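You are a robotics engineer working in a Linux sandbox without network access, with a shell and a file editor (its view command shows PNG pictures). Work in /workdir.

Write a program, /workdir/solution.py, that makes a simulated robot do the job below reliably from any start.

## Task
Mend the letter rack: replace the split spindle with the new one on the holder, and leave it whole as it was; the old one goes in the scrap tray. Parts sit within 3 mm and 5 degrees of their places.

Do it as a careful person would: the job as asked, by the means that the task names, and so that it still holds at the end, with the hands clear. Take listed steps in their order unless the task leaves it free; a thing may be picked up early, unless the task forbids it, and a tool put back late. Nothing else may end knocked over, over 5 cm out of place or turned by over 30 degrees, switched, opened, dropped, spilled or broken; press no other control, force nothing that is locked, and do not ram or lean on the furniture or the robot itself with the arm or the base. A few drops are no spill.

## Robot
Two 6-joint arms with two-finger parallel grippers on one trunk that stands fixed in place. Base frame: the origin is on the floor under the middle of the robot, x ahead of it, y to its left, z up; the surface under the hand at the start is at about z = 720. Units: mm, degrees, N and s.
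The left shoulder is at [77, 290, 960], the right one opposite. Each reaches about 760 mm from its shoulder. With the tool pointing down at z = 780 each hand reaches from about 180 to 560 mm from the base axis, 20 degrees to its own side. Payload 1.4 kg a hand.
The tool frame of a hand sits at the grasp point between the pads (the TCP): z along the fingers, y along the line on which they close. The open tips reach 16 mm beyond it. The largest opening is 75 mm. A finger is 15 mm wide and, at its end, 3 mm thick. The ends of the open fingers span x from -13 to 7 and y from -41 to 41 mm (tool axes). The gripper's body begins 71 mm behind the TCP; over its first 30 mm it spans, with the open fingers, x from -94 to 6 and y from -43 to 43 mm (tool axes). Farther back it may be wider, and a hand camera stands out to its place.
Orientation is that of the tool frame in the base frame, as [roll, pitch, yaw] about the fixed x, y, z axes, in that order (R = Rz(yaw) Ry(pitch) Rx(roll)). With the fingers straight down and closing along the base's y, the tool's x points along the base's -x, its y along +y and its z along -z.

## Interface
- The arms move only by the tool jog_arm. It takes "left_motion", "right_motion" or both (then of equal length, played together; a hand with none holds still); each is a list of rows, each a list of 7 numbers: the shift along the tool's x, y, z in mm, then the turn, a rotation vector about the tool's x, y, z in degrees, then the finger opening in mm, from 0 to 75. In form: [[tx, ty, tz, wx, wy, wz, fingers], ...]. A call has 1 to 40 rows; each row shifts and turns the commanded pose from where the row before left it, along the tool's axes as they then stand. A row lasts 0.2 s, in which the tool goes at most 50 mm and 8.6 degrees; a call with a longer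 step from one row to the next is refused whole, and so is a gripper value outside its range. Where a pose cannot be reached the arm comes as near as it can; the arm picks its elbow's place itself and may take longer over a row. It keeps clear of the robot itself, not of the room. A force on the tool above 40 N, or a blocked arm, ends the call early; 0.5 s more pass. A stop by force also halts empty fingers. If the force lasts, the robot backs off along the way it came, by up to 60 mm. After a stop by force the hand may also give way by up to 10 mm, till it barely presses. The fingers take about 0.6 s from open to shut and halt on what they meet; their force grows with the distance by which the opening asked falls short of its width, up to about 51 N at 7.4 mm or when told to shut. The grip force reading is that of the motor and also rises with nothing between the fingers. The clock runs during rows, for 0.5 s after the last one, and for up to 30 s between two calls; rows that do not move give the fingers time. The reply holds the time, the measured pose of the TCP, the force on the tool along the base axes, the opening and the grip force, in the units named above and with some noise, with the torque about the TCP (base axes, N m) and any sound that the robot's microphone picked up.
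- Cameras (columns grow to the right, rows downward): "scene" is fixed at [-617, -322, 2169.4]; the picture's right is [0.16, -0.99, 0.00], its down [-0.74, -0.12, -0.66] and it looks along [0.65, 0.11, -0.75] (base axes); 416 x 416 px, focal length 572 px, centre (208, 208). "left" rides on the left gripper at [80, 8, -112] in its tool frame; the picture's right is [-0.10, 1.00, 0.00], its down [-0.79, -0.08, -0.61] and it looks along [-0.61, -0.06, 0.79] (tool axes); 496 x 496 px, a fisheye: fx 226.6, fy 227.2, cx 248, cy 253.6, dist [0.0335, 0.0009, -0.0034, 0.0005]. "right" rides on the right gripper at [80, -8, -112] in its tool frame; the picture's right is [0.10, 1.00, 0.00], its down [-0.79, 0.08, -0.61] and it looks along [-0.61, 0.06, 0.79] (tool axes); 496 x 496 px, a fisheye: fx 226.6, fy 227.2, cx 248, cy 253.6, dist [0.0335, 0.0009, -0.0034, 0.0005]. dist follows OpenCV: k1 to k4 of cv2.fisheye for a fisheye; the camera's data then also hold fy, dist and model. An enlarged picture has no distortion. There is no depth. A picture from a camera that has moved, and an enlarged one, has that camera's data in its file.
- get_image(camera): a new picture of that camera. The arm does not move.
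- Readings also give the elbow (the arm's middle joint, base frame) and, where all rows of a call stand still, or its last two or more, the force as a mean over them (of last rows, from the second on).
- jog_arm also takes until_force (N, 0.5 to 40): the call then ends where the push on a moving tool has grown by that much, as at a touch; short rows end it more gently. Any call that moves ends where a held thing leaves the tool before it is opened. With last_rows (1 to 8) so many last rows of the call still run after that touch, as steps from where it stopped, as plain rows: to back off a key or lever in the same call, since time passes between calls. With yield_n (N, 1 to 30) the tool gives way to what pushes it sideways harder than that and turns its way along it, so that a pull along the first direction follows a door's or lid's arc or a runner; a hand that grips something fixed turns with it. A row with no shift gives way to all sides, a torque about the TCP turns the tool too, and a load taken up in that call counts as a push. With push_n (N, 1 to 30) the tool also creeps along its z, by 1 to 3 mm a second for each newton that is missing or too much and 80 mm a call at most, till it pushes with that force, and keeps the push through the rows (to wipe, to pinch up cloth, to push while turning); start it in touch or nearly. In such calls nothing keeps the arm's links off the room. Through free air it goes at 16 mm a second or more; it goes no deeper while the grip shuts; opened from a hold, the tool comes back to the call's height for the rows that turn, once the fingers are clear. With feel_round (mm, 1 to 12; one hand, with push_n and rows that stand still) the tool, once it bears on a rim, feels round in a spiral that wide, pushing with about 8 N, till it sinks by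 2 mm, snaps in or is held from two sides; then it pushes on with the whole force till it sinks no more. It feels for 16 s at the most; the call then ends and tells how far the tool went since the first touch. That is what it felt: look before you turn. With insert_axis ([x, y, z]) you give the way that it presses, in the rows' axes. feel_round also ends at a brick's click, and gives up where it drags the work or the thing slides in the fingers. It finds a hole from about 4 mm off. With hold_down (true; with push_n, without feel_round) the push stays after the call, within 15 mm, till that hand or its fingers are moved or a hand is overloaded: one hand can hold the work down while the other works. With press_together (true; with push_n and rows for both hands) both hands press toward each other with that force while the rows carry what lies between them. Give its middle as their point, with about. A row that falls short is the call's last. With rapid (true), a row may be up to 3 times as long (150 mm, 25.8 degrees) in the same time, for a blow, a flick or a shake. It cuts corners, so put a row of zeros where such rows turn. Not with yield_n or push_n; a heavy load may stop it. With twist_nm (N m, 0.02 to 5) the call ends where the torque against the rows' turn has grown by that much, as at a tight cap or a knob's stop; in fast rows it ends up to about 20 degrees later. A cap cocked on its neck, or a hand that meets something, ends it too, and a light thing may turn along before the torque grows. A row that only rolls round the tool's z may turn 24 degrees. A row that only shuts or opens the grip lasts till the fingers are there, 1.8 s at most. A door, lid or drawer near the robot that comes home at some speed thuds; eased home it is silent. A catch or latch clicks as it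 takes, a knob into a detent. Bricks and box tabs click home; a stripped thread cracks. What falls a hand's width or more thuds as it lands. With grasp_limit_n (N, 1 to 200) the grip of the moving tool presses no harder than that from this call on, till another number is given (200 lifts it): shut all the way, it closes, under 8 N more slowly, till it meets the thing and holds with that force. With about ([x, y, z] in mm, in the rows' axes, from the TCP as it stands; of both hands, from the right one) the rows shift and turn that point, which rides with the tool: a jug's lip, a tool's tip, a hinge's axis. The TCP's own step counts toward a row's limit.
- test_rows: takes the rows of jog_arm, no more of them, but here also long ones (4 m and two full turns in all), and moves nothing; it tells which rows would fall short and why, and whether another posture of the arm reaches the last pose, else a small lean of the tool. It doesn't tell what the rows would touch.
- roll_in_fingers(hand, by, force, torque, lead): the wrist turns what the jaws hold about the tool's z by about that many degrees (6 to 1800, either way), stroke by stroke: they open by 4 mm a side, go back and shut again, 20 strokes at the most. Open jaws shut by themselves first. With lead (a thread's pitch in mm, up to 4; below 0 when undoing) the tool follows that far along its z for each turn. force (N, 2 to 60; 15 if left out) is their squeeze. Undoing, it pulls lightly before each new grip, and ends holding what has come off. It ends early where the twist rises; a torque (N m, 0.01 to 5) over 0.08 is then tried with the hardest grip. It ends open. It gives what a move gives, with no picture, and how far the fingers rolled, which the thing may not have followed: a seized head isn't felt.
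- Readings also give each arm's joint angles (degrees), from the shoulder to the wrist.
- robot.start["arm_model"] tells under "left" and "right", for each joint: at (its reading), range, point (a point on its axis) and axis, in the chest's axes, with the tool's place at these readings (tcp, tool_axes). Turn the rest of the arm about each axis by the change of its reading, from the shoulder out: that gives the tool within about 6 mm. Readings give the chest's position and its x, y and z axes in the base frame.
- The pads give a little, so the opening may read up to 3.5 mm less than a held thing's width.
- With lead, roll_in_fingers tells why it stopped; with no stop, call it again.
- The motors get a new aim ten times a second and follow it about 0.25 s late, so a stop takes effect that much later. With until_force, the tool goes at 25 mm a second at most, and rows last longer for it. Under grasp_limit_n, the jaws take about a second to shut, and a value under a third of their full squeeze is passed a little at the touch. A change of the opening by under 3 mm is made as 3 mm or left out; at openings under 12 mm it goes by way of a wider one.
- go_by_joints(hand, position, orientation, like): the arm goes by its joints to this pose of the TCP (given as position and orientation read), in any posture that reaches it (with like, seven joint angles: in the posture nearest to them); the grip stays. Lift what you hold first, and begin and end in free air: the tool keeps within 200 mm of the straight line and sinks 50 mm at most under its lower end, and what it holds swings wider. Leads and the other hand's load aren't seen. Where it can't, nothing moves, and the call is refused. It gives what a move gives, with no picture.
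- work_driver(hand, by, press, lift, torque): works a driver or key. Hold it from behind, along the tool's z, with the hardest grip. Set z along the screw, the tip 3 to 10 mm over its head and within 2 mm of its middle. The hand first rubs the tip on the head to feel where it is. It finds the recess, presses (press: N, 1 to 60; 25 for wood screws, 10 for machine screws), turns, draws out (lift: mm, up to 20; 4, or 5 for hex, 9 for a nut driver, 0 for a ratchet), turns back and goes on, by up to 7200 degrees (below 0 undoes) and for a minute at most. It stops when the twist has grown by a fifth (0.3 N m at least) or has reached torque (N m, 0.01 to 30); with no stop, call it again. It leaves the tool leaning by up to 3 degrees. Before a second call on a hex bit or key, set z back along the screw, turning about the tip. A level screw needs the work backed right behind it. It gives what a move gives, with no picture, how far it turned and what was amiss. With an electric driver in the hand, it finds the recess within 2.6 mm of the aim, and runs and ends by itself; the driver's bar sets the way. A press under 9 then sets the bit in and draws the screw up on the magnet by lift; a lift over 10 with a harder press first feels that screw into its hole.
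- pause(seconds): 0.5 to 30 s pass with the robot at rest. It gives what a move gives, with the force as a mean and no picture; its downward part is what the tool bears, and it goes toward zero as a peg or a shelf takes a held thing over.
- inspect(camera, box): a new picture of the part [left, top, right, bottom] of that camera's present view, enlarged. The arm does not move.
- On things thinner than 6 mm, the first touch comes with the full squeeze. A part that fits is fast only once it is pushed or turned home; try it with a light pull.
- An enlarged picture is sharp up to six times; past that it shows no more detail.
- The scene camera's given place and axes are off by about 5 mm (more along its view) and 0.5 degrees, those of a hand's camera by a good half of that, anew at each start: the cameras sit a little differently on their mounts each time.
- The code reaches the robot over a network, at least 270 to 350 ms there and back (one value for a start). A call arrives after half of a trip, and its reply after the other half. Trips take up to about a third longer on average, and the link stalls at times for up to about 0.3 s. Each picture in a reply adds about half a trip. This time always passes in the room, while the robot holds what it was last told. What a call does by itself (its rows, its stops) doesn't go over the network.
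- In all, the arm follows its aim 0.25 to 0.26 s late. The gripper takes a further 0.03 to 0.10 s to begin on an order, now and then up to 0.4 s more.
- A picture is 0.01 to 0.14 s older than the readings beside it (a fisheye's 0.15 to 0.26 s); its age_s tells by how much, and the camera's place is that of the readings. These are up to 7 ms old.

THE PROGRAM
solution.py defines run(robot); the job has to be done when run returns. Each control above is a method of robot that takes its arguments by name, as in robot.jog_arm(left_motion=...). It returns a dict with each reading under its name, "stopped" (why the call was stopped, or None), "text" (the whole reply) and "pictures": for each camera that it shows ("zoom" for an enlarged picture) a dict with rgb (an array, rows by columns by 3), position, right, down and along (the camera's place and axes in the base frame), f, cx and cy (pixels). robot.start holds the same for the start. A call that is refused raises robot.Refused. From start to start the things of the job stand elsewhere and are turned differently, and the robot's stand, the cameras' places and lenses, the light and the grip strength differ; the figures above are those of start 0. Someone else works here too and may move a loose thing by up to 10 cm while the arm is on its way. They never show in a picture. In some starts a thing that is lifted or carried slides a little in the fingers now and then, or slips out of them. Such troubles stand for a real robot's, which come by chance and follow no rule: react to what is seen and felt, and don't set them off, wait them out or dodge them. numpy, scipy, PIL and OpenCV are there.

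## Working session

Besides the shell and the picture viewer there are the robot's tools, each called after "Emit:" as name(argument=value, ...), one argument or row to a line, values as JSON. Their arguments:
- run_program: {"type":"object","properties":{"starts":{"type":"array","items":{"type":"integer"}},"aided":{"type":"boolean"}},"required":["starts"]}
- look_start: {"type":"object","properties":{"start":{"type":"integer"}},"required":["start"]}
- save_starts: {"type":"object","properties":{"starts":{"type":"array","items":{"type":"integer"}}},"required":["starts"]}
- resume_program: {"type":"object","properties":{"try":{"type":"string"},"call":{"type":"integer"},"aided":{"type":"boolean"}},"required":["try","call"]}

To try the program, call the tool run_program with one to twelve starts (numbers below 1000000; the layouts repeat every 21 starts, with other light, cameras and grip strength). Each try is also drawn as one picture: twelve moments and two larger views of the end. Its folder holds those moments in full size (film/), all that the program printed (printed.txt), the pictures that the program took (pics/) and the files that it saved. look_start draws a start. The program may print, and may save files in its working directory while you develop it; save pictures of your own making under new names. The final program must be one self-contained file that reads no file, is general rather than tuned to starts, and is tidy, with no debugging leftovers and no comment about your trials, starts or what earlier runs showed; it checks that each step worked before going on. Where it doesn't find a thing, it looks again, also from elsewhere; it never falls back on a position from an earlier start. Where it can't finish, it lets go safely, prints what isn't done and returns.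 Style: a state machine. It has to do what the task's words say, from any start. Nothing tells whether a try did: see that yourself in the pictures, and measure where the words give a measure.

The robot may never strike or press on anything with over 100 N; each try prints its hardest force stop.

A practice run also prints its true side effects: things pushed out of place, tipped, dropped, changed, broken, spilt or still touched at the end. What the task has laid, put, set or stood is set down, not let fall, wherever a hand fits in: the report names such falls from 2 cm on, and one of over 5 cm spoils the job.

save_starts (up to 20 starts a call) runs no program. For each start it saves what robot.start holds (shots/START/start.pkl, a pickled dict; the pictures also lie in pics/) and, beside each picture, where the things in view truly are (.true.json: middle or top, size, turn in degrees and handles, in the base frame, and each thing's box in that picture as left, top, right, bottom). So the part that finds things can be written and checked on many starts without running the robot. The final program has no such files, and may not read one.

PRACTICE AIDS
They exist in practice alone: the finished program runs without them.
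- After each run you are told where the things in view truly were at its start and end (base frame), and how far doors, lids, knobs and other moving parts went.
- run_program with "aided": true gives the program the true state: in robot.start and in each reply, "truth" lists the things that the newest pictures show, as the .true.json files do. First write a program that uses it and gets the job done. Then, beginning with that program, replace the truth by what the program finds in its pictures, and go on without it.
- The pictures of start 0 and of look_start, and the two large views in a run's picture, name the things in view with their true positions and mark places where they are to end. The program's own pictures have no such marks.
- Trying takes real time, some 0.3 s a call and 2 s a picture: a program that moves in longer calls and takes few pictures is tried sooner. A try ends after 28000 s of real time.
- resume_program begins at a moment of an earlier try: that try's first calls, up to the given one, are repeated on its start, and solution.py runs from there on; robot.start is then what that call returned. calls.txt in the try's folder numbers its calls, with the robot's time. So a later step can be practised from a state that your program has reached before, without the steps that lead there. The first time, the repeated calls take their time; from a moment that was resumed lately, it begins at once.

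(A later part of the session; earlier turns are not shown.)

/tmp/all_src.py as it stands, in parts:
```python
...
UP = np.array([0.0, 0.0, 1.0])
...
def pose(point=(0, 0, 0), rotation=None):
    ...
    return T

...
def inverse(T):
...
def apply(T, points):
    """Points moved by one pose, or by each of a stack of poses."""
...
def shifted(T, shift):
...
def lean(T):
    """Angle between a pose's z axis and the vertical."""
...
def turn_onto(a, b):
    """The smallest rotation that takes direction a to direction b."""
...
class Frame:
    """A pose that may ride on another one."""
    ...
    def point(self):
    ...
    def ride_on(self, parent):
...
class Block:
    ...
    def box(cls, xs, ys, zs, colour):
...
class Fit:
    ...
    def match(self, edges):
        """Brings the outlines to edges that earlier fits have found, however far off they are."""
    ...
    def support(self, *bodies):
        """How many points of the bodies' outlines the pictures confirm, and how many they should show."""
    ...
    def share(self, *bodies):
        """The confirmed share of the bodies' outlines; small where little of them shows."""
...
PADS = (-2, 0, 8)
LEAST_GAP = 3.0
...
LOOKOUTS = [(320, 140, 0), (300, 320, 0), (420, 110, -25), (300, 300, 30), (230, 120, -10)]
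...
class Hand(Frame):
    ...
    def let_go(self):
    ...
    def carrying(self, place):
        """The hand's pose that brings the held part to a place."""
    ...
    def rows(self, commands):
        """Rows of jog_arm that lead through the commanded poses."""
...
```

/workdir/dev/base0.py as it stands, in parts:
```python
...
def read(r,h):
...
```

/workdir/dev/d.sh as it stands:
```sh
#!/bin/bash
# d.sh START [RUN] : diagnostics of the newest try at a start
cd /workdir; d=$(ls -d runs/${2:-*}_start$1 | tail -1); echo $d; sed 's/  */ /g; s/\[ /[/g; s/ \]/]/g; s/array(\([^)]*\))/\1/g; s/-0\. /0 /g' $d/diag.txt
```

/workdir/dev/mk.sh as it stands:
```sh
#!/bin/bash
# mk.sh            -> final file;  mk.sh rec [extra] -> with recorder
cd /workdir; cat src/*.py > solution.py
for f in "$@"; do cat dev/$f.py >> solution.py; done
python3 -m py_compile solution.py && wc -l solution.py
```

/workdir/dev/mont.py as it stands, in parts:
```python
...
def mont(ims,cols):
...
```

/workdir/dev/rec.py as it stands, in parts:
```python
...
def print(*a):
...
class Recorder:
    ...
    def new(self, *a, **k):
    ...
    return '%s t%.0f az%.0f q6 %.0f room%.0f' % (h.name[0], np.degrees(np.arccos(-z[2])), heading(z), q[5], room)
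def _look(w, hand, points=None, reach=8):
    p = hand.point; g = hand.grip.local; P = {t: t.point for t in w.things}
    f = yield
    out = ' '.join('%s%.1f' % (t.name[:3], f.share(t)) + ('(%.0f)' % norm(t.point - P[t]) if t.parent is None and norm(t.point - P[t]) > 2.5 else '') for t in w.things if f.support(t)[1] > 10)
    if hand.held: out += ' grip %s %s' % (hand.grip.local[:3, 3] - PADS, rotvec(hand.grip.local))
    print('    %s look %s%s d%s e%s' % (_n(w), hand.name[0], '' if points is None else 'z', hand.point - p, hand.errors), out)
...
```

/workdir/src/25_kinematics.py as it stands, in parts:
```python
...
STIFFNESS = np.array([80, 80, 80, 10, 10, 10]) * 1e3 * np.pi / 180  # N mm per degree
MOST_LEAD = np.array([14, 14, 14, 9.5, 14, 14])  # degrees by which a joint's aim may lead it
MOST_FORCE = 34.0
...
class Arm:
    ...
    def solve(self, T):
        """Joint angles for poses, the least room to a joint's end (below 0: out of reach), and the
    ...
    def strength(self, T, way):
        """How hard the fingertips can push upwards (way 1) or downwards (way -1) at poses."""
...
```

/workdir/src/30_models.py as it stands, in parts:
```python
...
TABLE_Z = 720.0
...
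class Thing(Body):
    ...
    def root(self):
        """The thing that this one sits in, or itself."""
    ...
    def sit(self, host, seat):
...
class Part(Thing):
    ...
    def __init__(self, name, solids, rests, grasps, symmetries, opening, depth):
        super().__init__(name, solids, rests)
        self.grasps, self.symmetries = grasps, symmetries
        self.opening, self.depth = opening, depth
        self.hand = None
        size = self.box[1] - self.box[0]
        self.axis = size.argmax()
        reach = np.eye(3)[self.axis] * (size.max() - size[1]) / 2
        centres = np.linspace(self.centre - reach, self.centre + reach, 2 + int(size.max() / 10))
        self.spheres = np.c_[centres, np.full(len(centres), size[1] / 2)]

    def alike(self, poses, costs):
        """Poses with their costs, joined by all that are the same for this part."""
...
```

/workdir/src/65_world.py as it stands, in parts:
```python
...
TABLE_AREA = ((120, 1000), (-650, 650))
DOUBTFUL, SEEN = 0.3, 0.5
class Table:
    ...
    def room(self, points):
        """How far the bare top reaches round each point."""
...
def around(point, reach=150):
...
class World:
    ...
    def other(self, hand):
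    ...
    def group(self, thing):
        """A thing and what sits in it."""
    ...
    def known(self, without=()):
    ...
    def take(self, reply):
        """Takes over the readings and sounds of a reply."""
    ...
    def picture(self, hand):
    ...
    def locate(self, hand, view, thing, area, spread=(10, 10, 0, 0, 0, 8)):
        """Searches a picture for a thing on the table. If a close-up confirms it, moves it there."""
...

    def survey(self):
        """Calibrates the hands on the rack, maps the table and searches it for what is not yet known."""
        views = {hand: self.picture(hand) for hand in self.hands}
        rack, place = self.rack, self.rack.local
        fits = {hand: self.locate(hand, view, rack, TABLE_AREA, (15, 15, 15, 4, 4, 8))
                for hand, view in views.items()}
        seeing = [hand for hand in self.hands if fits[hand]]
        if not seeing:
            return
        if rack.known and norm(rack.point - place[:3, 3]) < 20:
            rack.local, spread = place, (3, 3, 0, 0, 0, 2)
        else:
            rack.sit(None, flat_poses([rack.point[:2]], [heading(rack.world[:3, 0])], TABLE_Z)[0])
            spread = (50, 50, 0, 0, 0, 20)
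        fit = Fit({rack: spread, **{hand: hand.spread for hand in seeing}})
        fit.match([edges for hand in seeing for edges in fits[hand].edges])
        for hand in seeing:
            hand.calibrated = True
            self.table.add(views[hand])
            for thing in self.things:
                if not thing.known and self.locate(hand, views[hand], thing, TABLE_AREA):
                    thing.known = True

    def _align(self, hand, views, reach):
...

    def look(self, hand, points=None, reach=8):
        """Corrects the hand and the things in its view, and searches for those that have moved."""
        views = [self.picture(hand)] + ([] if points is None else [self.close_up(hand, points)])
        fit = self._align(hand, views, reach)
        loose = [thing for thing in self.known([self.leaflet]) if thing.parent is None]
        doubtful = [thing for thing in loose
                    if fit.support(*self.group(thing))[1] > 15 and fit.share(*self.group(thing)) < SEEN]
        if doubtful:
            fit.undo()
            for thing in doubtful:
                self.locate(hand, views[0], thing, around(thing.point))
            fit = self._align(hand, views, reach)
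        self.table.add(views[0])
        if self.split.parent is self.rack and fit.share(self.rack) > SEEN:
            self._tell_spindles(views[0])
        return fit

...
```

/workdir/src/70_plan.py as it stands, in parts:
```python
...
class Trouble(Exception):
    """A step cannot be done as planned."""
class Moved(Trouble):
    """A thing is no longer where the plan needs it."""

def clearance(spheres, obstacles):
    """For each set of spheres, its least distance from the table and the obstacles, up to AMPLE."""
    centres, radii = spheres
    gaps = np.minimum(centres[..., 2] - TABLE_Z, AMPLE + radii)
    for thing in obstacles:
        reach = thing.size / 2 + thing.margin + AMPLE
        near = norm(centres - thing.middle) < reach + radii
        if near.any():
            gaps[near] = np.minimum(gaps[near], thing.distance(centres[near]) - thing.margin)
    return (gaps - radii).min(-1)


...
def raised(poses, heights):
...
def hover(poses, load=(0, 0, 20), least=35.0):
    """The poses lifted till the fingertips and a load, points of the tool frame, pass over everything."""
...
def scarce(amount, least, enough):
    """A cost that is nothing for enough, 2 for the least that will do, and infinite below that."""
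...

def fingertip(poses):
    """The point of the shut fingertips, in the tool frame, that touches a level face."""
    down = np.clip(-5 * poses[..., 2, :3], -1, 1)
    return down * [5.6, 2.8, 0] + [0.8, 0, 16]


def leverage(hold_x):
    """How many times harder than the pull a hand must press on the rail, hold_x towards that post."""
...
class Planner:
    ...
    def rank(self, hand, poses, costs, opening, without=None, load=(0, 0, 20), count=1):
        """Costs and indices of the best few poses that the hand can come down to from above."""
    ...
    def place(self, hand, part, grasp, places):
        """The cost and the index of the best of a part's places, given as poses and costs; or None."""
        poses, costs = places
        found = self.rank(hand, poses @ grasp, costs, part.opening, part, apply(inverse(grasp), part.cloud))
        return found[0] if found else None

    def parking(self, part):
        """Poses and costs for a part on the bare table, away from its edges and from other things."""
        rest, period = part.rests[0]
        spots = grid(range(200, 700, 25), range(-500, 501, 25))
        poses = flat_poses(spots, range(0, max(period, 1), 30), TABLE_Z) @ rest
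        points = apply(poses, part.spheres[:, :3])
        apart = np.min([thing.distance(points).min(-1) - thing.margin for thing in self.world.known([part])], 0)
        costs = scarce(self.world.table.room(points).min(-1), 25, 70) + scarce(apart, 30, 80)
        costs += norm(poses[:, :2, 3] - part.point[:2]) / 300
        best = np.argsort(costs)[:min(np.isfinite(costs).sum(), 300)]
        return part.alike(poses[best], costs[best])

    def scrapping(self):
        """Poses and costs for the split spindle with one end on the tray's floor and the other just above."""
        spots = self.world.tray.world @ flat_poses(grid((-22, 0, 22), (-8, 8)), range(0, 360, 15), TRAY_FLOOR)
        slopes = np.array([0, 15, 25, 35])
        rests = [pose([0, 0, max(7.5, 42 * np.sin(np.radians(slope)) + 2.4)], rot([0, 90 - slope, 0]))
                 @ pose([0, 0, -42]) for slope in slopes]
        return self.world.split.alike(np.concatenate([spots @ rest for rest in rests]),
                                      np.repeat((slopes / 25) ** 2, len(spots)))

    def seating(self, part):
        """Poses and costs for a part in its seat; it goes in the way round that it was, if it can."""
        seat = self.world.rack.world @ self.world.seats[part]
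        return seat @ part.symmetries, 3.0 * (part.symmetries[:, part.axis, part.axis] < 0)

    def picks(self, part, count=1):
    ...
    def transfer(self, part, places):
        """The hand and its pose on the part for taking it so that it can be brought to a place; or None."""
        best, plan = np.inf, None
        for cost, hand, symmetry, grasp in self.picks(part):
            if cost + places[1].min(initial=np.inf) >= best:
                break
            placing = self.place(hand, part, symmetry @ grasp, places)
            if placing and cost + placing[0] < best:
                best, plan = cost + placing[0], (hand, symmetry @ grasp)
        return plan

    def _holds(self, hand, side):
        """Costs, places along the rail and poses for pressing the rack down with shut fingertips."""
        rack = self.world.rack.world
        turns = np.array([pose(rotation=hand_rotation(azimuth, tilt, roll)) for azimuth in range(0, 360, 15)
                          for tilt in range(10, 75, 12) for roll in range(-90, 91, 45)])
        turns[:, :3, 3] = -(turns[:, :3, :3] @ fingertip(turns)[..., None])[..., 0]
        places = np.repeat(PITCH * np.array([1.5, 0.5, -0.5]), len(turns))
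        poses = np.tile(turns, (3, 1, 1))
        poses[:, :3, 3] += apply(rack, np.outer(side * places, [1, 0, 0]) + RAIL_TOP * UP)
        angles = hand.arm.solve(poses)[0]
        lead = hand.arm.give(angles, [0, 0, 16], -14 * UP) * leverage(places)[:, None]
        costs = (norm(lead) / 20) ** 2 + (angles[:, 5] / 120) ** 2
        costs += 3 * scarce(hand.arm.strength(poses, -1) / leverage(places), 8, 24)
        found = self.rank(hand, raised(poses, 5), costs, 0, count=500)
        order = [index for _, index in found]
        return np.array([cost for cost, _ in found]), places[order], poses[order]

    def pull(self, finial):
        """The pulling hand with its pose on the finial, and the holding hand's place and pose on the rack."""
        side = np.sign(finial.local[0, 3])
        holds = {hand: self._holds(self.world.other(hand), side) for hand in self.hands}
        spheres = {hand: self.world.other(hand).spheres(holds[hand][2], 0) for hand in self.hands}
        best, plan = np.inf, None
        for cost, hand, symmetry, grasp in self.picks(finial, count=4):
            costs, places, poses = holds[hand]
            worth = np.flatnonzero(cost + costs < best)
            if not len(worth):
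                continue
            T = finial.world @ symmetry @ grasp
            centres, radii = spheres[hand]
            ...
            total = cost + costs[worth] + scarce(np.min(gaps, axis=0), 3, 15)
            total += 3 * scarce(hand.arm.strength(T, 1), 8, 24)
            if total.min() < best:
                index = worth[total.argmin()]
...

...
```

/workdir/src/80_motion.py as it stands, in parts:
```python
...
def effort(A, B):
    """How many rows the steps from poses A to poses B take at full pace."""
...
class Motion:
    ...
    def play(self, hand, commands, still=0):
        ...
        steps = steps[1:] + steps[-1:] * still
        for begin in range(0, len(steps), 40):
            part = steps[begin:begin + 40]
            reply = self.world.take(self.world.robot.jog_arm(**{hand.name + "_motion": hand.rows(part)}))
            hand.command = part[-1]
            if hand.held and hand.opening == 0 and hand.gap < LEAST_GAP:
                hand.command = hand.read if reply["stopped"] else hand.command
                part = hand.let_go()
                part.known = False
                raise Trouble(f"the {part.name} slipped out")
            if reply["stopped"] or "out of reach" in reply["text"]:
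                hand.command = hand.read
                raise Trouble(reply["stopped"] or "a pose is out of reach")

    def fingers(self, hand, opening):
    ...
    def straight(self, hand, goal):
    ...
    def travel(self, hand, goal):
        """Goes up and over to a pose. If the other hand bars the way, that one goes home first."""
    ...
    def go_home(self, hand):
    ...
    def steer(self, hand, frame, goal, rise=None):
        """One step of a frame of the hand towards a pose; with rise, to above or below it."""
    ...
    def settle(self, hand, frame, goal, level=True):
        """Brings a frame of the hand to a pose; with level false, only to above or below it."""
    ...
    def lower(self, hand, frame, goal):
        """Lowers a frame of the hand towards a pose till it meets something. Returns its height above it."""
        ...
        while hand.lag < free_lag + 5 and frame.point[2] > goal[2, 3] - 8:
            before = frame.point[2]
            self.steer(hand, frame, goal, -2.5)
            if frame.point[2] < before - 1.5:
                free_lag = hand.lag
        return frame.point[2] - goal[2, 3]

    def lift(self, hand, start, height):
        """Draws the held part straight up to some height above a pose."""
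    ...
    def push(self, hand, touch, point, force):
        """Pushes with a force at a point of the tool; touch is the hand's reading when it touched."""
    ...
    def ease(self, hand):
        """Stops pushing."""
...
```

```bash
cd /workdir; python3 - <<'E'
def sub(f,a,b,n=1):
    s=open(f).read();assert s.count(a)>=1,(f,a);open(f,'w').write(s.replace(a,b) if n==0 else s.replace(a,b,n))
# kinematics
sub('src/25_kinematics.py','np.array([14, 14, 14, 9.5, 14, 14])','np.array([14, 14, 14, 10, 17, 14])')
# planner
f='src/70_plan.py'
sub(f,'''def clearance(spheres''','''class Places:
    """Poses at which a part may be set down in a host or on the table, with their costs."""

    def __init__(self, host, poses, costs, firm=False):
        self.host, self.poses, self.costs, self.firm = host, poses, costs, firm


def clearance(spheres''')
sub(f,'''        """The cost and the index of the best of a part's places, given as poses and costs; or None."""
        poses, costs = places
        found = self.rank(hand, poses @ grasp, costs, part.opening, part, apply(inverse(grasp), part.cloud))
        return found[0] if found else None
''','''        """The cost and the pose of the best of a part's places; or None."""
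        poses, costs = places.poses @ grasp, places.costs
        if places.firm:
            costs = costs + firmness(hand.arm.strength(poses, -1))
        found = self.rank(hand, poses, costs, part.opening, part, apply(inverse(grasp), part.cloud))
        return (found[0][0], places.poses[found[0][1]]) if found else None
''')
sub(f,'''def fingertip(''','''def firmness(force):
    """The cost of having only so much force for a finial's catch."""
    return 3 * scarce(force, 8, 24)


def fingertip(''')
sub(f,'costs += 3 * scarce(hand.arm.strength(poses, -1) / leverage(places), 8, 24)','costs += firmness(hand.arm.strength(poses, -1) / leverage(places))')
sub(f,'total += 3 * scarce(hand.arm.strength(T, 1), 8, 24)','total += firmness(hand.arm.strength(T, 1))')
sub(f,'"""Poses and costs for a part on the bare','"""Places for a part on the bare')
sub(f,'return part.alike(poses[best], costs[best])','return Places(None, *part.alike(poses[best], costs[best]))')
sub(f,'"""Poses and costs for the split','"""Places for the split')
sub(f,'''        return self.world.split.alike(np.concatenate([spots @ rest for rest in rests]),
                                      np.repeat((slopes / 25) ** 2, len(spots)))
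''','''        poses, costs = np.concatenate([spots @ rest for rest in rests]), np.repeat((slopes / 25) ** 2, len(spots))
        return Places(self.world.tray, *self.world.split.alike(poses, costs))
''')
sub(f,'"""Poses and costs for a part in its seat','"""Places for a part in its seat')
sub(f,'''        return seat @ part.symmetries, 3.0 * (part.symmetries[:, part.axis, part.axis] < 0)
''','''        reversal = 3.0 * (part.symmetries[:, part.axis, part.axis] < 0)
        return Places(self.world.rack, seat @ part.symmetries, reversal, part in self.world.finials)
''')
sub(f,'places[1].min(initial=np.inf)','places.costs.min(initial=np.inf)')
# motion
f='src/80_motion.py'
sub(f,'''        for begin in range(0, len(steps), 40):
            part = steps[begin:begin + 40]
            reply = self.world.take(self.world.robot.jog_arm(**{hand.name + "_motion": hand.rows(part)}))
            hand.command = part[-1]
            if hand.held and hand.opening == 0 and hand.gap < LEAST_GAP:
                hand.command = hand.read if reply["stopped"] else hand.command
                part = hand.let_go()
                part.known = False
                raise Trouble(f"the {part.name} slipped out")
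            if reply["stopped"] or "out of reach" in reply["text"]:
                hand.command = hand.read
                raise Trouble(reply["stopped"] or "a pose is out of reach")
''','''        room = hand.arm.solve(np.array([hand.command, *steps]))[1]
        if room.min() < min(1.0, room[0] - 0.5):
            raise Trouble("a pose is out of reach")
        for begin in range(0, len(steps), 40):
            some = steps[begin:begin + 40]
            reply = self.world.take(self.world.robot.jog_arm(**{hand.name + "_motion": hand.rows(some)}))
            hand.command = some[-1]
            halted = reply["stopped"] or ("out of reach" in reply["text"] and "a pose is out of reach")
            for each in self.world.hands:
                if "now the measured one" in reply["text"] or (halted and each is hand):
                    each.command = each.read
            if hand.held and hand.opening == 0 and hand.gap < LEAST_GAP:
                part = hand.let_go()
                part.known = False
                raise Trouble(f"the {part.name} slipped out")
            if halted:
                raise Trouble(halted)
''')
sub(f,'''            before = frame.point[2]
            self.steer(hand, frame, goal, -2.5)
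            if frame.point[2] < before - 1.5:
                free_lag = hand.lag
''','''            before = frame.point[2]
            self.steer(hand, frame, goal if hand.lag < free_lag + 3 else frame.world, -2.5)
            if frame.point[2] < before - 1.5:
                free_lag = hand.lag
''')
E
cat > src/90_job.py <<'E'
# ----------------------------------------------------------------------------
# The job, as a state machine
# ----------------------------------------------------------------------------

State = enum.Enum("State", "SURVEY PULL_FINIAL LIFT_RAIL PARK SCRAP FIT_SPINDLE FIT_RAIL FIT_FINIAL CHECK CLEAR")

MOST_STEPS = 50
MOST_FAILURES = 4
SEATED = 2.5
NUDGES = [(0, 0), (0, 0), (0, 1.5), (0, -1.5), (1.5, 0), (-1.5, 0)]


class Job:
    def __init__(self, robot):
        self.world = World(robot)
        self.planner = Planner(self.world)
        self.motion = Motion(self.world, self.planner)
        self.checked = False

    def run(self):
        failures = 0
        for _ in range(MOST_STEPS):
            state, part = self.due()
            if state is State.CLEAR or failures > MOST_FAILURES:
                break
            print(state.name, part.name if part else "")
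            try:
                getattr(self, state.name.lower())(part)
                failures = 0 if state not in (State.SURVEY, State.PARK) else failures
            except (Trouble, self.world.robot.Refused) as trouble:
                print("  trouble:", trouble)
                failures += (not isinstance(trouble, Moved)) + 2 * (state is State.SURVEY)
                self.back_off()
            self.planner.doubt = 0.5 * failures
        self.clear()

    def due(self):
        """The state that the things' places call for, and the part that it deals with."""
        world = self.world
        on = [finial for finial in world.finials if finial.parent is world.rack]
        off = sorted(set(world.finials) - set(on), key=lambda finial: (not finial.hand, finial.point[1]))
        if world.new.parent is not world.rack and on:
            state, part = State.PULL_FINIAL, on[0]
        elif world.new.parent is not world.rack and world.rail.parent is world.rack:
            state, part = State.LIFT_RAIL, world.rail
        elif world.split.parent is not world.tray:
            state, part = State.SCRAP, world.split
        elif world.new.parent is not world.rack:
            state, part = State.FIT_SPINDLE, world.new
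        elif world.rail.parent is not world.rack:
            state, part = State.FIT_RAIL, world.rail
        elif off:
            state, part = State.FIT_FINIAL, off[0]
        else:
            state, part = State.CLEAR if self.checked else State.CHECK, None
        for hand in world.hands:
            if hand.held and (hand.held is not part or not world.complete):
                return State.PARK, hand.held
        return (state, part) if world.complete else (State.SURVEY, None)

    # The states

    def survey(self, _):
        first = not self.world.rack.known
        for count, lookout in enumerate(LOOKOUTS):
            for hand in self.world.hands:
                self.motion.travel(hand, hand.lookout(*lookout))
                self.motion.fingers(hand, 0)
            self.world.survey()
            if count >= first and self.world.complete:
                return
        raise Trouble("not found: " + ", ".join(thing.name for thing in self.world.things if not thing.known))

    def pull_finial(self, finial):
        """One hand holds the rack down while the other pulls ever harder, till the finial comes off."""
        world, motion = self.world, self.motion
        plan = self.planner.pull(finial)
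        if plan is None:
            raise Trouble("the hands cannot both reach the rack")
        hand, grasp, place, hold = plan
        helper = world.other(hand)
        motion.go_home(hand)
        self.approach(helper, world.rack, hold, 0, 12)
        if abs(motion.lower(helper, helper, world.rack.world @ hold)) > 4:
            raise Trouble("the fingertips missed the rail")
        holding, most_press = helper.read, helper.arm.strength(helper.read, -1)
        self.approach(hand, finial, grasp, finial.opening, 22)
        self.grip(hand, finial, grasp)
        seat, pulling, heard = finial.world, hand.read, len(world.sounds)
        for force in np.arange(4, hand.arm.strength(pulling, 1), 1.5):
            motion.push(helper, holding, fingertip(helper.world), -min(leverage(place) * force + 2, most_press) * UP)
            motion.push(hand, pulling, PADS, force * UP)
            if world.sounds[heard:] or finial.point[2] > seat[2, 3] + 10:
                break
        motion.ease(hand)
        if not world.sounds[heard:] and finial.point[2] < seat[2, 3] + 7:
            raise Trouble("the finial does not come off")
        self.draw_out(hand, seat, finial.depth + 8)
        motion.ease(helper)
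        motion.straight(helper, raised(helper.world, 12))
        self.confirm(hand, [finial, world.rack], apply(finial.world, finial.cloud))

    def lift_rail(self, rail):
        self.fetch(rail, self.planner.seating(rail))

    def park(self, part):
        height, _ = self.deliver(part, self.planner.parking(part))
        if height > 8:
            raise Trouble(f"the {part.name} does not reach the table")
        self.release(part, None)

    def scrap(self, split):
        world = self.world
        places = self.planner.scrapping()
        hand = self.fetch(split, places)
        if self.deliver(split, places)[0] > 8:
            raise Trouble("the split spindle does not reach the tray's floor")
        self.motion.ease(hand)
        hand.let_go().known = False
        self.motion.fingers(hand, split.opening)
        self.motion.straight(hand, hover(hand.world))
        world.recover(hand, world.picture(hand), split, around(world.tray.point))
        if split.parent is not world.tray:
            raise Trouble("the split spindle is not to be seen in the tray")

    def fit_spindle(self, spindle):
        self.insert(spindle)
        self.release(spindle, self.world.rack)

    def fit_rail(self, rail):
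        self.insert(rail)
        self.release(rail, self.world.rack)

    def fit_finial(self, finial):
        """Sets a finial on its post, and presses ever harder till it clicks."""
        heard = len(self.world.sounds)
        hand = self.insert(finial)
        touch = hand.read
        for force in np.arange(6, hand.arm.strength(touch, -1), 2):
            self.motion.push(hand, touch, PADS, -force * UP)
            if any("snap" in sound or "click" in sound for sound in self.world.sounds[heard:]):
                break
        else:
            raise Trouble("the finial does not click on")
        self.release(finial, self.world.rack)

    def check(self, _):
        self.checked = True

    def clear(self):
        for hand in self.world.hands:
            self.motion.go_home(hand)

    # Their steps

    def back_off(self):
        """Stops pushing, and lets go of what has not come out of its seat."""
        for hand in sorted(self.world.hands, key=lambda hand: not hand.held):
            self.motion.ease(hand)
            if hand.held and hand.held.origin:
                part = hand.let_go()
                part.sit(*part.origin)
                self.motion.fingers(hand, part.opening)

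    def confirm(self, hand, things, points=None):
        """Looks, and makes sure that the things are where they are taken to be."""
        fit = self.world.look(hand, things, points)
        for thing in things:
            if fit.share(*self.world.group(thing.root)) < DOUBTFUL:
                thing.root.known = thing is hand.held
                raise Trouble(f"the {thing.name} is not to be seen where it was")

    def approach(self, hand, thing, local, opening, height):
        """Brings an empty hand to some height above a pose on a thing, looking on the way."""
        planned = thing.world @ local
        self.motion.travel(hand, hover(planned))
        self.motion.fingers(hand, opening)
        self.confirm(hand, [thing])
        if effort(planned, thing.world @ local) > 0.7:
            raise Moved(f"the {thing.root.name} has moved")
        self.motion.straight(hand, raised(thing.world @ local, height))
        self.confirm(hand, [thing], apply(thing.world @ local, [PADS]))
        if effort(planned, thing.world @ local) > 0.7:
            raise Moved(f"the {thing.root.name} has moved")
        self.motion.settle(hand, hand, thing.world @ local, level=False)

    def grip(self, hand, part, grasp):
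        self.motion.straight(hand, raised(part.world @ grasp, 2))
        self.motion.settle(hand, hand, part.world @ grasp)
        self.motion.fingers(hand, 0)
        if not LEAST_GAP < hand.gap < part.opening - 6:
            self.motion.fingers(hand, part.opening)
            raise Trouble(f"the fingers missed the {part.name}")
        part.origin = part.parent, part.local
        hand.hold(part)

    def draw_out(self, hand, start, height):
        self.motion.lift(hand, start, height)
        hand.held.origin = None

    def fetch(self, part, places):
        """Takes a part, unless a hand holds it already, so that it can be brought to one of the places."""
        if part.hand:
            return part.hand
        plan = self.planner.transfer(part, places) or self.planner.transfer(part, self.planner.parking(part))
        if plan is None:
            raise Trouble(f"no hand can take the {part.name}")
        hand, grasp = plan
        self.motion.go_home(self.world.other(hand))
        self.approach(hand, part, grasp, part.opening, 22)
        host, start = part.parent, part.world
        self.grip(hand, part, grasp)
        self.draw_out(hand, start, part.depth + 6 if host else 6)
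        self.confirm(hand, [part, host] if host else [part], apply(part.world, part.cloud))
        return hand

    def deliver(self, part, places):
        """Brings the held part to the best of some places, till it touches. Returns its height, and the place."""
        hand, motion = part.hand, self.motion
        grasp = inverse(part.world) @ hand.world
        placing = self.planner.place(hand, part, grasp, places)
        if placing is None:
            if places.host:
                self.park(part)
            raise Trouble(f"the {part.name} cannot be brought to its place as it is held")
        planned = placing[1]
        place = Frame(planned)
        place.ride_on(places.host)
        things = [part, places.host] if places.host else [part]
        motion.travel(hand, hover(hand.carrying(planned), hand.load))
        self.confirm(hand, things)
        if effort(planned @ grasp, hand.carrying(place.world)) > 0.7:
            raise Moved(f"the {part.name} or its place has moved")
        motion.straight(hand, hand.carrying(raised(place.world, part.depth + 12)))
        self.confirm(hand, things, apply(part.world, part.cloud))
        motion.settle(hand, part, place.world, level=False)
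        return motion.lower(hand, part, place.world), place

    def insert(self, part):
        """Brings a part into its seat. If it catches, lifts it, looks again and tries a little to the side."""
        world, motion = self.world, self.motion
        hand = self.fetch(part, self.planner.seating(part))
        height, place = self.deliver(part, self.planner.seating(part))
        for nudge in NUDGES:
            if height > SEATED:
                motion.push(hand, hand.read, PADS, -4 * UP)
                motion.ease(hand)
                height = motion.lower(hand, part, place.world)
            if abs(height) <= SEATED:
                return hand
            motion.lift(hand, place.world, max(height, 0) + 5)
            self.confirm(hand, [part, world.rack], apply(part.world, part.cloud))
            goal = shifted(place.world, world.rack.world[:3, :2] @ nudge)
            motion.settle(hand, part, goal, level=False)
            height = motion.lower(hand, part, goal)
        raise Trouble(f"the {part.name} stops {height:.0f} mm from its seat")

    def release(self, part, host):
        """Lets go of a part that rests in its seat or on the table, and sees that it stays there."""
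        hand = part.hand
        self.motion.ease(hand)
        hand.let_go()
        if host:
            part.sit(host, self.world.seats[part])
        else:
            rest = min((rest for rest, _ in part.rests), key=lambda rest: abs(lean(rest) - lean(part.world)))
            turn = turn_onto(part.world[:3, :3] @ rest[2, :3], UP)
            part.sit(None, pose([*part.point[:2], TABLE_Z + rest[2, 3]], turn @ part.world[:3, :3]))
        self.motion.fingers(hand, part.opening)
        self.motion.straight(hand, raised(hand.world, 35))
        self.confirm(hand, [part], apply(part.world, part.cloud))


def run(robot):
    Job(robot).run()


E
python3 - <<'E'
def sub(f,a,b,n=1):
    s=open(f).read();assert s.count(a)>=1,(f,a);open(f,'w').write(s.replace(a,b) if n==0 else s.replace(a,b,n))
sub('src/30_models.py','        self.hand = None\n','        self.hand, self.origin = None, None\n')
f='src/65_world.py'
sub(f,'''                if not thing.known and self.locate(hand, views[hand], thing, TABLE_AREA):
                    thing.known = True
''','''                if not thing.known:
                    self.recover(hand, views[hand], thing, TABLE_AREA)
''')
sub(f,'''    def survey(self):''','''    def recover(self, hand, view, thing, area):
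        """Searches a picture for a thing whose place is not known."""
        thing.ride_on(None)
        loose = isinstance(thing, Part)
        thing.known = bool(self.locate(hand, view, thing, area, (10, 10, 3 * loose, 0, 0, 8)))
        if thing.known and loose and self.tray.known:
            if (np.abs(apply(inverse(self.tray.world), thing.middle)[:2]) < self.tray.box[1, :2]).all():
                thing.ride_on(self.tray)

    def survey(self):''')
sub(f,'def look(self, hand, points=None, reach=8):','def look(self, hand, wanted, points=None, reach=8):')
sub(f,'''        doubtful = [thing for thing in loose
                    if fit.support(*self.group(thing))[1] > 15 and fit.share(*self.group(thing)) < SEEN]
''','''        wanted = [thing.root for thing in wanted]
        doubtful = [thing for thing in loose if fit.support(*self.group(thing))[1] > (5 if thing in wanted else 25)
                    and fit.share(*self.group(thing)) < (SEEN if thing in wanted else DOUBTFUL / 2)]
''')
sub('dev/rec.py','def _look(w, hand, points=None, reach=8):','def _look(w, hand, wanted, points=None, reach=8):')
E
bash dev/mk.sh rec
```

```text
1861 solution.py
```

Emit:
run_program(
  starts=[13,7,0,2],
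  aided=true,
)

```text
start 13: the program ran to its end; ended at 455 s after 303 calls; force stops 0; side effects: none; picture: runs/019_start13/film.png
truly, at the start (base frame, mm): letter rack middle [455.0, 9.0, 772.0], turned -85.0 degrees; spindle middle [424.0, 43.0, 768.0], turned -85.0 degrees; spindle middle [622.0, -148.0, 772.0], turned -22.0 degrees; spindle middle [430.0, -30.0, 768.0], turned -85.0 degrees; top rail middle [427.0, 6.0, 804.0], turned -85.0 degrees; ball finial middle [421.0, 80.0, 823.0], turned -85.0 degrees; ball finial middle [434.0, -67.0, 823.0], turned -85.0 degrees; split spindle middle [427.0, 6.0, 768.0], turned -85.0 degrees; tray top [318.0, 205.0, 724.0], turned -45.0 degrees; scrap tray middle [318.0, 205.0, 731.0], turned -45.0 degrees; letter rack leaflet middle [581.0, 289.0, 853.0], turned -29.0 degrees; holder middle [622.0, -148.0, 731.0], turned -22.0 degrees
truly, at the end (base frame, mm): letter rack middle [454.0, 9.0, 772.0], turned -85.0 degrees; spindle middle [423.0, 43.0, 768.0], turned -85.0 degrees; spindle middle [622.0, -148.0, 772.0], turned -22.0 degrees; spindle middle [429.0, -30.0, 768.0], turned -85.0 degrees; top rail middle [270.0, 390.0, 726.0], turned 61.0 degrees; ball finial middle [273.0, 48.0, 733.0], turned -88.0 degrees; ball finial middle [327.0, -78.0, 733.0], turned -73.0 degrees; split spindle middle [341.0, 196.0, 731.0], turned -48.0 degrees; tray top [324.0, 209.0, 724.0], turned -44.0 degrees; scrap tray middle [324.0, 209.0, 731.0], turned -44.0 degrees; letter rack leaflet middle [581.0, 289.0, 853.0], turned -29.0 degrees

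start 7: the program ran to its end; ended at 284 s after 178 calls; force stops 0; side effects: lr finial2 is still touched; picture: runs/019_start7/film.png
truly, at the start (base frame, mm): letter rack middle [526.0, 20.0, 772.0], turned -91.0 degrees; spindle middle [499.0, 57.0, 768.0], turned -91.0 degrees; spindle middle [534.0, -156.0, 772.0], turned -81.0 degrees; spindle middle [498.0, -17.0, 768.0], turned -91.0 degrees; top rail middle [498.0, 20.0, 804.0], turned -91.0 degrees; ball finial middle [499.0, 94.0, 823.0], turned -91.0 degrees; ball finial middle [497.0, -54.0, 823.0], turned -91.0 degrees; split spindle middle [498.0, 20.0, 768.0], turned -91.0 degrees; tray top [520.0, 320.0, 724.0], turned -90.0 degrees; holder middle [534.0, -156.0, 731.0], turned -81.0 degrees; scrap tray middle [520.0, 320.0, 731.0], turned -90.0 degrees
truly, at the end (base frame, mm): letter rack middle [527.0, 20.0, 772.0], turned -92.0 degrees; spindle middle [501.0, 57.0, 768.0], turned -92.0 degrees; spindle middle [534.0, -156.0, 772.0], turned -81.0 degrees; spindle middle [499.0, -17.0, 768.0], turned -92.0 degrees; top rail middle [500.0, 20.0, 804.0], turned -92.0 degrees; ball finial middle [414.0, 102.0, 733.0], turned -105.0 degrees; ball finial middle [303.0, -316.0, 1055.0], turned -23.0 degrees; split spindle middle [500.0, 20.0, 768.0], turned -92.0 degrees; tray top [520.0, 320.0, 724.0], turned -90.0 degrees; scrap tray middle [520.0, 320.0, 731.0], turned -90.0 degrees; holder middle [534.0, -156.0, 731.0], turned -81.0 degrees

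start 0: the program ran to its end; ended at 132 s after 85 calls; force stops 0; side effects: lr finial1 is still touched; picture: runs/019_start0/film.png
truly, at the start (base frame, mm): letter rack middle [334.0, -5.0, 772.0], turned -102.0 degrees; spindle middle [314.0, 37.0, 768.0], turned -102.0 degrees; spindle middle [369.0, -326.0, 772.0], turned -113.0 degrees; spindle middle [299.0, -36.0, 768.0], turned -102.0 degrees; top rail middle [306.0, 1.0, 804.0], turned -102.0 degrees; ball finial middle [321.0, 73.0, 823.0], turned -102.0 degrees; ball finial middle [291.0, -72.0, 823.0], turned -102.0 degrees; split spindle middle [306.0, 1.0, 768.0], turned -102.0 degrees; tray top [629.0, 106.0, 724.0], turned -135.0 degrees; holder middle [369.0, -326.0, 731.0], turned -113.0 degrees; scrap tray middle [629.0, 106.0, 731.0], turned -135.0 degrees; letter rack leaflet middle [587.0, -391.0, 853.0], turned -127.0 degrees
truly, at the end (base frame, mm): letter rack middle [334.0, -5.0, 772.0], turned -102.0 degrees; spindle middle [314.0, 37.0, 768.0], turned -102.0 degrees; spindle middle [369.0, -326.0, 772.0], turned -113.0 degrees; spindle middle [299.0, -35.0, 768.0], turned -102.0 degrees; top rail middle [306.0, 1.0, 804.0], turned -102.0 degrees; ball finial middle [308.0, 314.0, 1052.0], turned -137.0 degrees; ball finial middle [291.0, -72.0, 823.0], turned -102.0 degrees; split spindle middle [306.0, 1.0, 768.0], turned -102.0 degrees; tray top [629.0, 106.0, 724.0], turned -135.0 degrees; holder middle [369.0, -326.0, 731.0], turned -113.0 degrees; letter rack leaflet middle [587.0, -391.0, 853.0], turned -127.0 degrees

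start 2: the program ran to its end; ended at 347 s after 231 calls; force stops 0; side effects: lr rail is still touched; picture: runs/019_start2/film.png
truly, at the start (base frame, mm): letter rack middle [398.0, -11.0, 772.0], turned -47.0 degrees; spindle middle [353.0, -3.0, 768.0], turned -47.0 degrees; spindle middle [603.0, -70.0, 772.0], turned -6.0 degrees; spindle middle [403.0, -57.0, 768.0], turned -47.0 degrees; top rail middle [378.0, -30.0, 804.0], turned -47.0 degrees; ball finial middle [327.0, 24.0, 823.0], turned -47.0 degrees; ball finial middle [428.0, -84.0, 823.0], turned -47.0 degrees; split spindle middle [378.0, -30.0, 768.0], turned -47.0 degrees; tray top [520.0, 165.0, 724.0], turned -16.0 degrees; holder middle [603.0, -70.0, 731.0], turned -6.0 degrees; scrap tray middle [520.0, 165.0, 731.0], turned -16.0 degrees
truly, at the end (base frame, mm): letter rack middle [398.0, -11.0, 772.0], turned -47.0 degrees; spindle middle [352.0, -3.0, 768.0], turned -47.0 degrees; spindle middle [603.0, -70.0, 772.0], turned -6.0 degrees; spindle middle [403.0, -57.0, 768.0], turned -47.0 degrees; top rail middle [302.0, -318.0, 1049.0], turned 1.0 degrees; ball finial middle [268.0, 98.0, 733.0], turned 150.0 degrees; ball finial middle [473.0, -177.0, 733.0], turned -90.0 degrees; split spindle middle [377.0, -30.0, 768.0], turned -47.0 degrees; tray top [520.0, 165.0, 724.0], turned -16.0 degrees; scrap tray middle [520.0, 165.0, 731.0], turned -16.0 degrees
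```

```bash
cd /workdir; cat > dev/s.sh <<'E'
#!/bin/bash
# s.sh RUN : one-line-per-state summary of each try of a run
cd /workdir; python3 - "$@" <<'P'
import sys,glob,re
for d in sorted(glob.glob('runs/%s_start*'%sys.argv[1]),key=lambda d:int(d.split('start')[1])):
    if sys.argv[2:] and d.split('start')[1] not in sys.argv[2:]:continue
    out=[];last=None;n=0
    for l in open(d+'/diag.txt'):
        l=l.rstrip();m=re.match(r' +#(\d+)',l);n=m[1] if m else n
        if re.match(r'[A-Z_]+ ',l) and not l.startswith('    '):
            w=l.split();out.append(w[0].replace('_FINIAL','F').replace('_SPINDLE','S').replace('_RAIL','R').lower())
        elif 'trouble' in l:out.append('\n   !!#%s%s\n  '%(n,l[10:110]))
        elif 'heard' in l or 'stopped' in l or 'reach' in l:last=re.findall(r"'(.*?)'",l);last=[x.replace('heard: ','')[:60] for x in last if 'so far' not in x];out.append('<%s>'%','.join(last))
        elif ' push ' in l and last:out.append(l.split()[3]+'N');last=None
        elif ' lower ' in l:out.append('[%s]'%l.split()[2])
        elif l.startswith(('calls','Traceback','CRASH')) or 'Error' in l:out.append(l)
        if ' push ' not in l and 'heard' not in l:last=None
    print(d.split('/')[1],' '.join(out))
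P
E
bash dev/s.sh 019
```

```text
019_start0 pullf [0.2] <pop> 7N 
   !!#63 the finial is not to be seen where it was
   park 
   !!#68 the finial is not to be seen where it was
   park 
   !!#72 the finial is not to be seen where it was
   park 
   !!#76 the finial is not to be seen where it was
   park 
   !!#80 the finial is not to be seen where it was
   calls 85 cpu 18 clock 131.8
019_start2 pullf [1.6] 
   !!#36 the finial is not to be seen where it was
   pullf [0.5] <pop> -17N park [-0.9] pullf [-0.1] <pop> 7N park [0.1] liftr park 
   !!#219 the rail cannot be brought to its place as it is held
   park 
   !!#219 the rail cannot be brought to its place as it is held
   park 
   !!#219 the rail cannot be brought to its place as it is held
   park 
   !!#219 the rail cannot be brought to its place as it is held
   park 
   !!#219 the rail cannot be brought to its place as it is held
   calls 231 cpu 43 clock 347.1
019_start7 pullf [0.4] <pop> 12N park [0.5] pullf [-0.7] <pop> 13N park 
   !!#153 the finial is not to be seen where it was
   park 
   !!#158 the finial is not to be seen where it was
   park 
   !!#162 the finial is not to be seen where it was
   park 
   !!#166 the finial is not to be seen where it was
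   park 
   !!#171 the finial is not to be seen where it was
   calls 178 cpu 27 clock 284.0
019_start13 pullf [0.7] <pop> -15N park [1.0] pullf [0.7] <pop> 8N park [-1.4] liftr park [0.1] scrap [-0.2] 
   !!#275 the split spindle is not to be seen in the tray
   scrap 
   !!#295 no hand can take the split spindle
   scrap 
   !!#295 no hand can take the split spindle
   scrap 
   !!#295 no hand can take the split spindle
   scrap 
   !!#295 no hand can take the split spindle
   calls 303 cpu 56 clock 455.2
```

```bash
cd /workdir; bash dev/d.sh 0 019 | cut -c1-250 | sed -n '/pop/,$p' | head -14; bash dev/d.sh 7 019 | cut -c1-250 | grep -A8 '#14[0-9] lift' | head -14; bash dev/d.sh 2 019 | cut -c1-250 | grep -B5 -A3 'trouble' | head -24;  bash dev/d.sh 13 019 | cut -c1-250 | tail -22
```

```text
 #53 ['heard: pop']
 #53 push l 7 moved [-0.6 -1.2 5.4] F [1. 2.6 -2.9] 19.5
 #59 lift None gap 19.5 5:1.2/0.8/-4 10:1.4/0.5/-3 14:1.4/0.5/-2 18:0.6/0.5/-2 21:1.1/0.4/-2
 #63 look lz d[0.5 -0.5 -0.5] e[-0.2 0.2 -0.4 0.5 1. -1.6] rac0.7 hol0.7 tra0.8 rai0.4 fin0.7 spi0.8 grip [0. 0. 0.] [0. 0. 0.]
 trouble: the finial is not to be seen where it was
PARK finial
 #67 travel l t24 az-90 q6 98 room20 [400. 151. 878.] off [-0.4 -2.1 -2.5]
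 #68 look l d[-2. -1.5 0.9] e[0 0.1 -0.3 0.8 0.8 -1.5] rac0.5 tra0.8 rai0.7 spi0.5 grip [0. 0. 0.] [0. 0. 0.]
 trouble: the finial is not to be seen where it was
PARK finial
 #71 travel l t24 az-105 q6 81 room30 [425. 151. 878.] off [0 -0.5 1.1]
 #72 look l d[0.4 -0.2 0.4] e[0 0.1 -0.5 0.9 0.7 -1.5] rac0.8 tra0.8 rai0.8 spl0.5 spi0.5 spi0.6 grip [0. 0. 0.] [0. 0. 0.]
 trouble: the finial is not to be seen where it was
PARK finial
 #147 lift None gap 19.2 
 #151 look rz d[0.5 -1.5 -0.1] e[-1.2 0. -0.5 -0.1 -0.4 1.8] rac1.0 rai0.6 spi0.6 grip [0.1 0. 0.1] [0. 0 0.]
PARK finial
 #152 travel r t24 az105 q6 101 room17 [400. -26. 878.] off [0.6 -0.4 -2.9]
 #153 look r d[1.1 -0.8 -0.1] e[-1.3 0.1 -0.5 -0.2 -0.4 2.1] rac0.9 tra0.3 rai0.8 fin0.2 spl0.8 spi0.8 spi0.7 grip [0.1 0.1 0.1] [0. 0 0.]
 trouble: the finial is not to be seen where it was
PARK finial
 #157 travel r t24 az105 q6 101 room17 [400. -26. 878.] off [0.5 -1.3 -0.2]
 #158 look r d[0 0.3 0.2] e[-1.3 0. -0.5 -0.1 -0.3 2.2] rac1.0 tra0.2 rai0.8 fin0.5 spl0.8 spi0.6 spi0.7 grip [0.2 0.1 0.2] [0. 0 0.]
 #24 settle 1 [0.1 0 13.9] [0.2 -0.1 0.2]
 #32 lower 1.6 gap 0.0 12:0.4/0.3/2 10:0.4/0.3/3 7:0.5/0.3/2 4:0.1/0.2/2 2:0.5/0.1/2 2:0.3/0.1/5 1:0.3/0.1/7 0:0.3/0.1/9
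 #33 travel l t24 az-107 q6 103 room15 [331. 29. 873.] off [0.4 1.7 0.8]
 #36 locate l rack None
 #36 look l d[0.1 3.5 -1.9] e[-0.7 -0.3 -0.2 -0.9 -0.4 2.1] rac0.3 tra0.5
 trouble: the finial is not to be seen where it was
SURVEY 
 #39 travel l t30 az0 q6 33 room20 [320. 140. 1060.] off [0.1 0.1 -3.3]
 #42 travel r t30 az0 q6 33 room20 [320. -140. 1060.] off [1.4 1.7 -1.]
--
 #202 settle 2 [0.4 0.3 24.6] [0.1 -0.5 0.1]
 #205 settle 2 [-0.1 0.5 0.6] [0.1 -0.5 0.1]
 #217 lift None gap 19.4 0:0.7/0.1/-2 2:0.6/0.2/-4 4:1.0/0.5/-5 7:0.7/0.5/-6 12:0.8/0.1/-4 15:0.2/0.3/-4 18:0.6/0.2/-6 21:0.8/0.1/-6 25:0.8/0.0/-5 29:0.3/0.0/-5 31:0.6/0.1/-6
 #219 look rz d[0.4 0.5 -0.9] e[-1.1 0.4 -1.1 0.7 -1.5 2.4] rac0.9 hol0.6 tra0.8 rai0.8 fin0.5 grip [-0.3 0.2 0.] [0. 1.3 -0.1]
PARK rail
 trouble: the rail cannot be brought to its place as it is held
PARK rail
 trouble: the rail cannot be brought to its place as it is held
PARK rail
 trouble: the rail cannot be brought to its place as it is held
PARK rail
 trouble: the rail cannot be brought to its place as it is held
PARK rail
 trouble: the rail cannot be brought to its place as it is held
 #280 travel r t30 az0 q6 33 room20 [320. -140. 1060.] off [-0.2 -1.6 -0.4]
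 #284 locate l rack ('0.88', 445, [430.5, 20.2, 720.9], -85, 1)
 #285 locate r rack ('0.87', 448, [436.2, 7.3, 724.9], -87, 1)
 #286 locate l split spindle None
 #287 locate r split spindle None
 #287 survey [('rack', 427.0, 8.0, -86), ('hold', 623.0, -153.0, 67), ('tray', 323.0, 208.0, 134), ('leaf', 595.0, 286.0, -31)] [[0.7, 0. , -0.6, 0.6, 2.7, 1.5], [-0.3, 0.4, -0.2, 1.3, -1.9, -0.9]]
 #288 travel l t30 az0 q6 -5 room22 [300. 320. 1060.] off [1.3 -0.3 1.7]
 #289 travel r t30 az0 q6 -5 room22 [300. -320. 1060.] off [2.3 0. -0.3]
 #292 locate l rack ('0.87', 411, [424.7, 11.5, 716.3], -86, 1)
 #293 locate r rack ('0.84', 407, [428.6, 4.8, 715.], -86, 1)
 #294 locate l split spindle None
 #295 locate r split spindle ('0.51', 18, [359.3, 299.5, 727.4], 71, 90)
 #295 survey [('rack', 428.0, 8.0, -86), ('hold', 623.0, -153.0, 67), ('tray', 323.0, 208.0, 134), ('leaf', 595.0, 286.0, -31)] [[0.5, 0.1, -0.7, 0.5, 2.3, 1.9], [-0.1, 0.1, -0.4, 1.4, -2.2, -1.]]
SCRAP split spindle
 trouble: no hand can take the split spindle
SCRAP split spindle
 trouble: no hand can take the split spindle
SCRAP split spindle
 trouble: no hand can take the split spindle
SCRAP split spindle
 trouble: no hand can take the split spindle
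calls 303 cpu 56 clock 455.2
```

```bash
cd /workdir/dev; python3 pv.py 0 019 62 63 68 && cp ../view/a.png ../view/a0.png; python3 pv.py 2 019 35 36 && cp ../view/a.png ../view/a1.png;  python3 pv.py 7 019 151 153 && cp ../view/a.png ../view/a2.png; python3 pv.py 13 019 274 295 && python3 - <<'E'
import cv2,numpy as np
from mont import mont
ims=[]
for n in ('a0','a1','a2','a'):
    im=cv2.imread(f'/workdir/view/{n}.png');ims+=[im[:400,k*400:k*400+400] for k in range(im.shape[1]//400)]
cv2.imwrite('/workdir/view/a.png',mont(ims,3));print(len(ims))
E
ls ../runs/019_start0; bash d.sh 13 019 | cut -c1-250 | grep -B6 -A2 '#275'
```

```text
3
2
2
2
9
calls.txt
diag.txt
film
film.png
pics
printed.txt
solution.py
 #248 look lz d[-0.2 -0.7 -0.5] e[0.3 0.1 -0.6 1.9 2.9 1.3] rac0.7 fin0.7 fin0.8 spl0.4 spi0.6 spi0.3 grip [-0.3 0.3 -0.1] [-0.2 0.2 0.2]
 #250 travel l t25 az44 q6 -91 room27 [330. 182. 884.] off [-1.1 0.8 -1.9]
 #251 look l d[3.9 -2.4 3.1] e[0.3 0 -1.2 1.6 3.4 1.2] rac0.8 hol0.4 tra0.7 rai0.9 fin0.4 spl0.5 spi0.6 spi0.8 grip [-0.3 0.2 0.1] [-0.4 -0.7 0.5]
 #254 look lz d[-0.6 2.2 0.1] e[0.1 -0.3 -0.7 1.2 3.4 1.5] rac0.8 tra0.7 rai0.9 fin0.5 spl0.6 spi0.8 spi0.9 grip [-0.2 0.3 0.3] [-0.3 -0.2 0.3]
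 #256 settle 2 [-0.1 -0.5 23.6] [-0.1 -0.4 -0.]
 #270 lower -0.2 gap 12.5 22:0.3/0.3/0 20:0.5/0.4/1 16:1.0/0.5/-0 14:0.7/0.5/0 11:1.1/0.3/-1 9:0.9/0.3/0 7:0.9/0.3/1 5:0.5/0.3/0 3:0.2/0.3/1 1:0.5/0.4/1 1:1.8/0.9/3 1:2.5/1.1/5 -0:1.6/0.6/6 -0:1.2/0.3/8
 #275 locate l split spindle None
 trouble: the split spindle is not to be seen in the tray
SURVEY 
```

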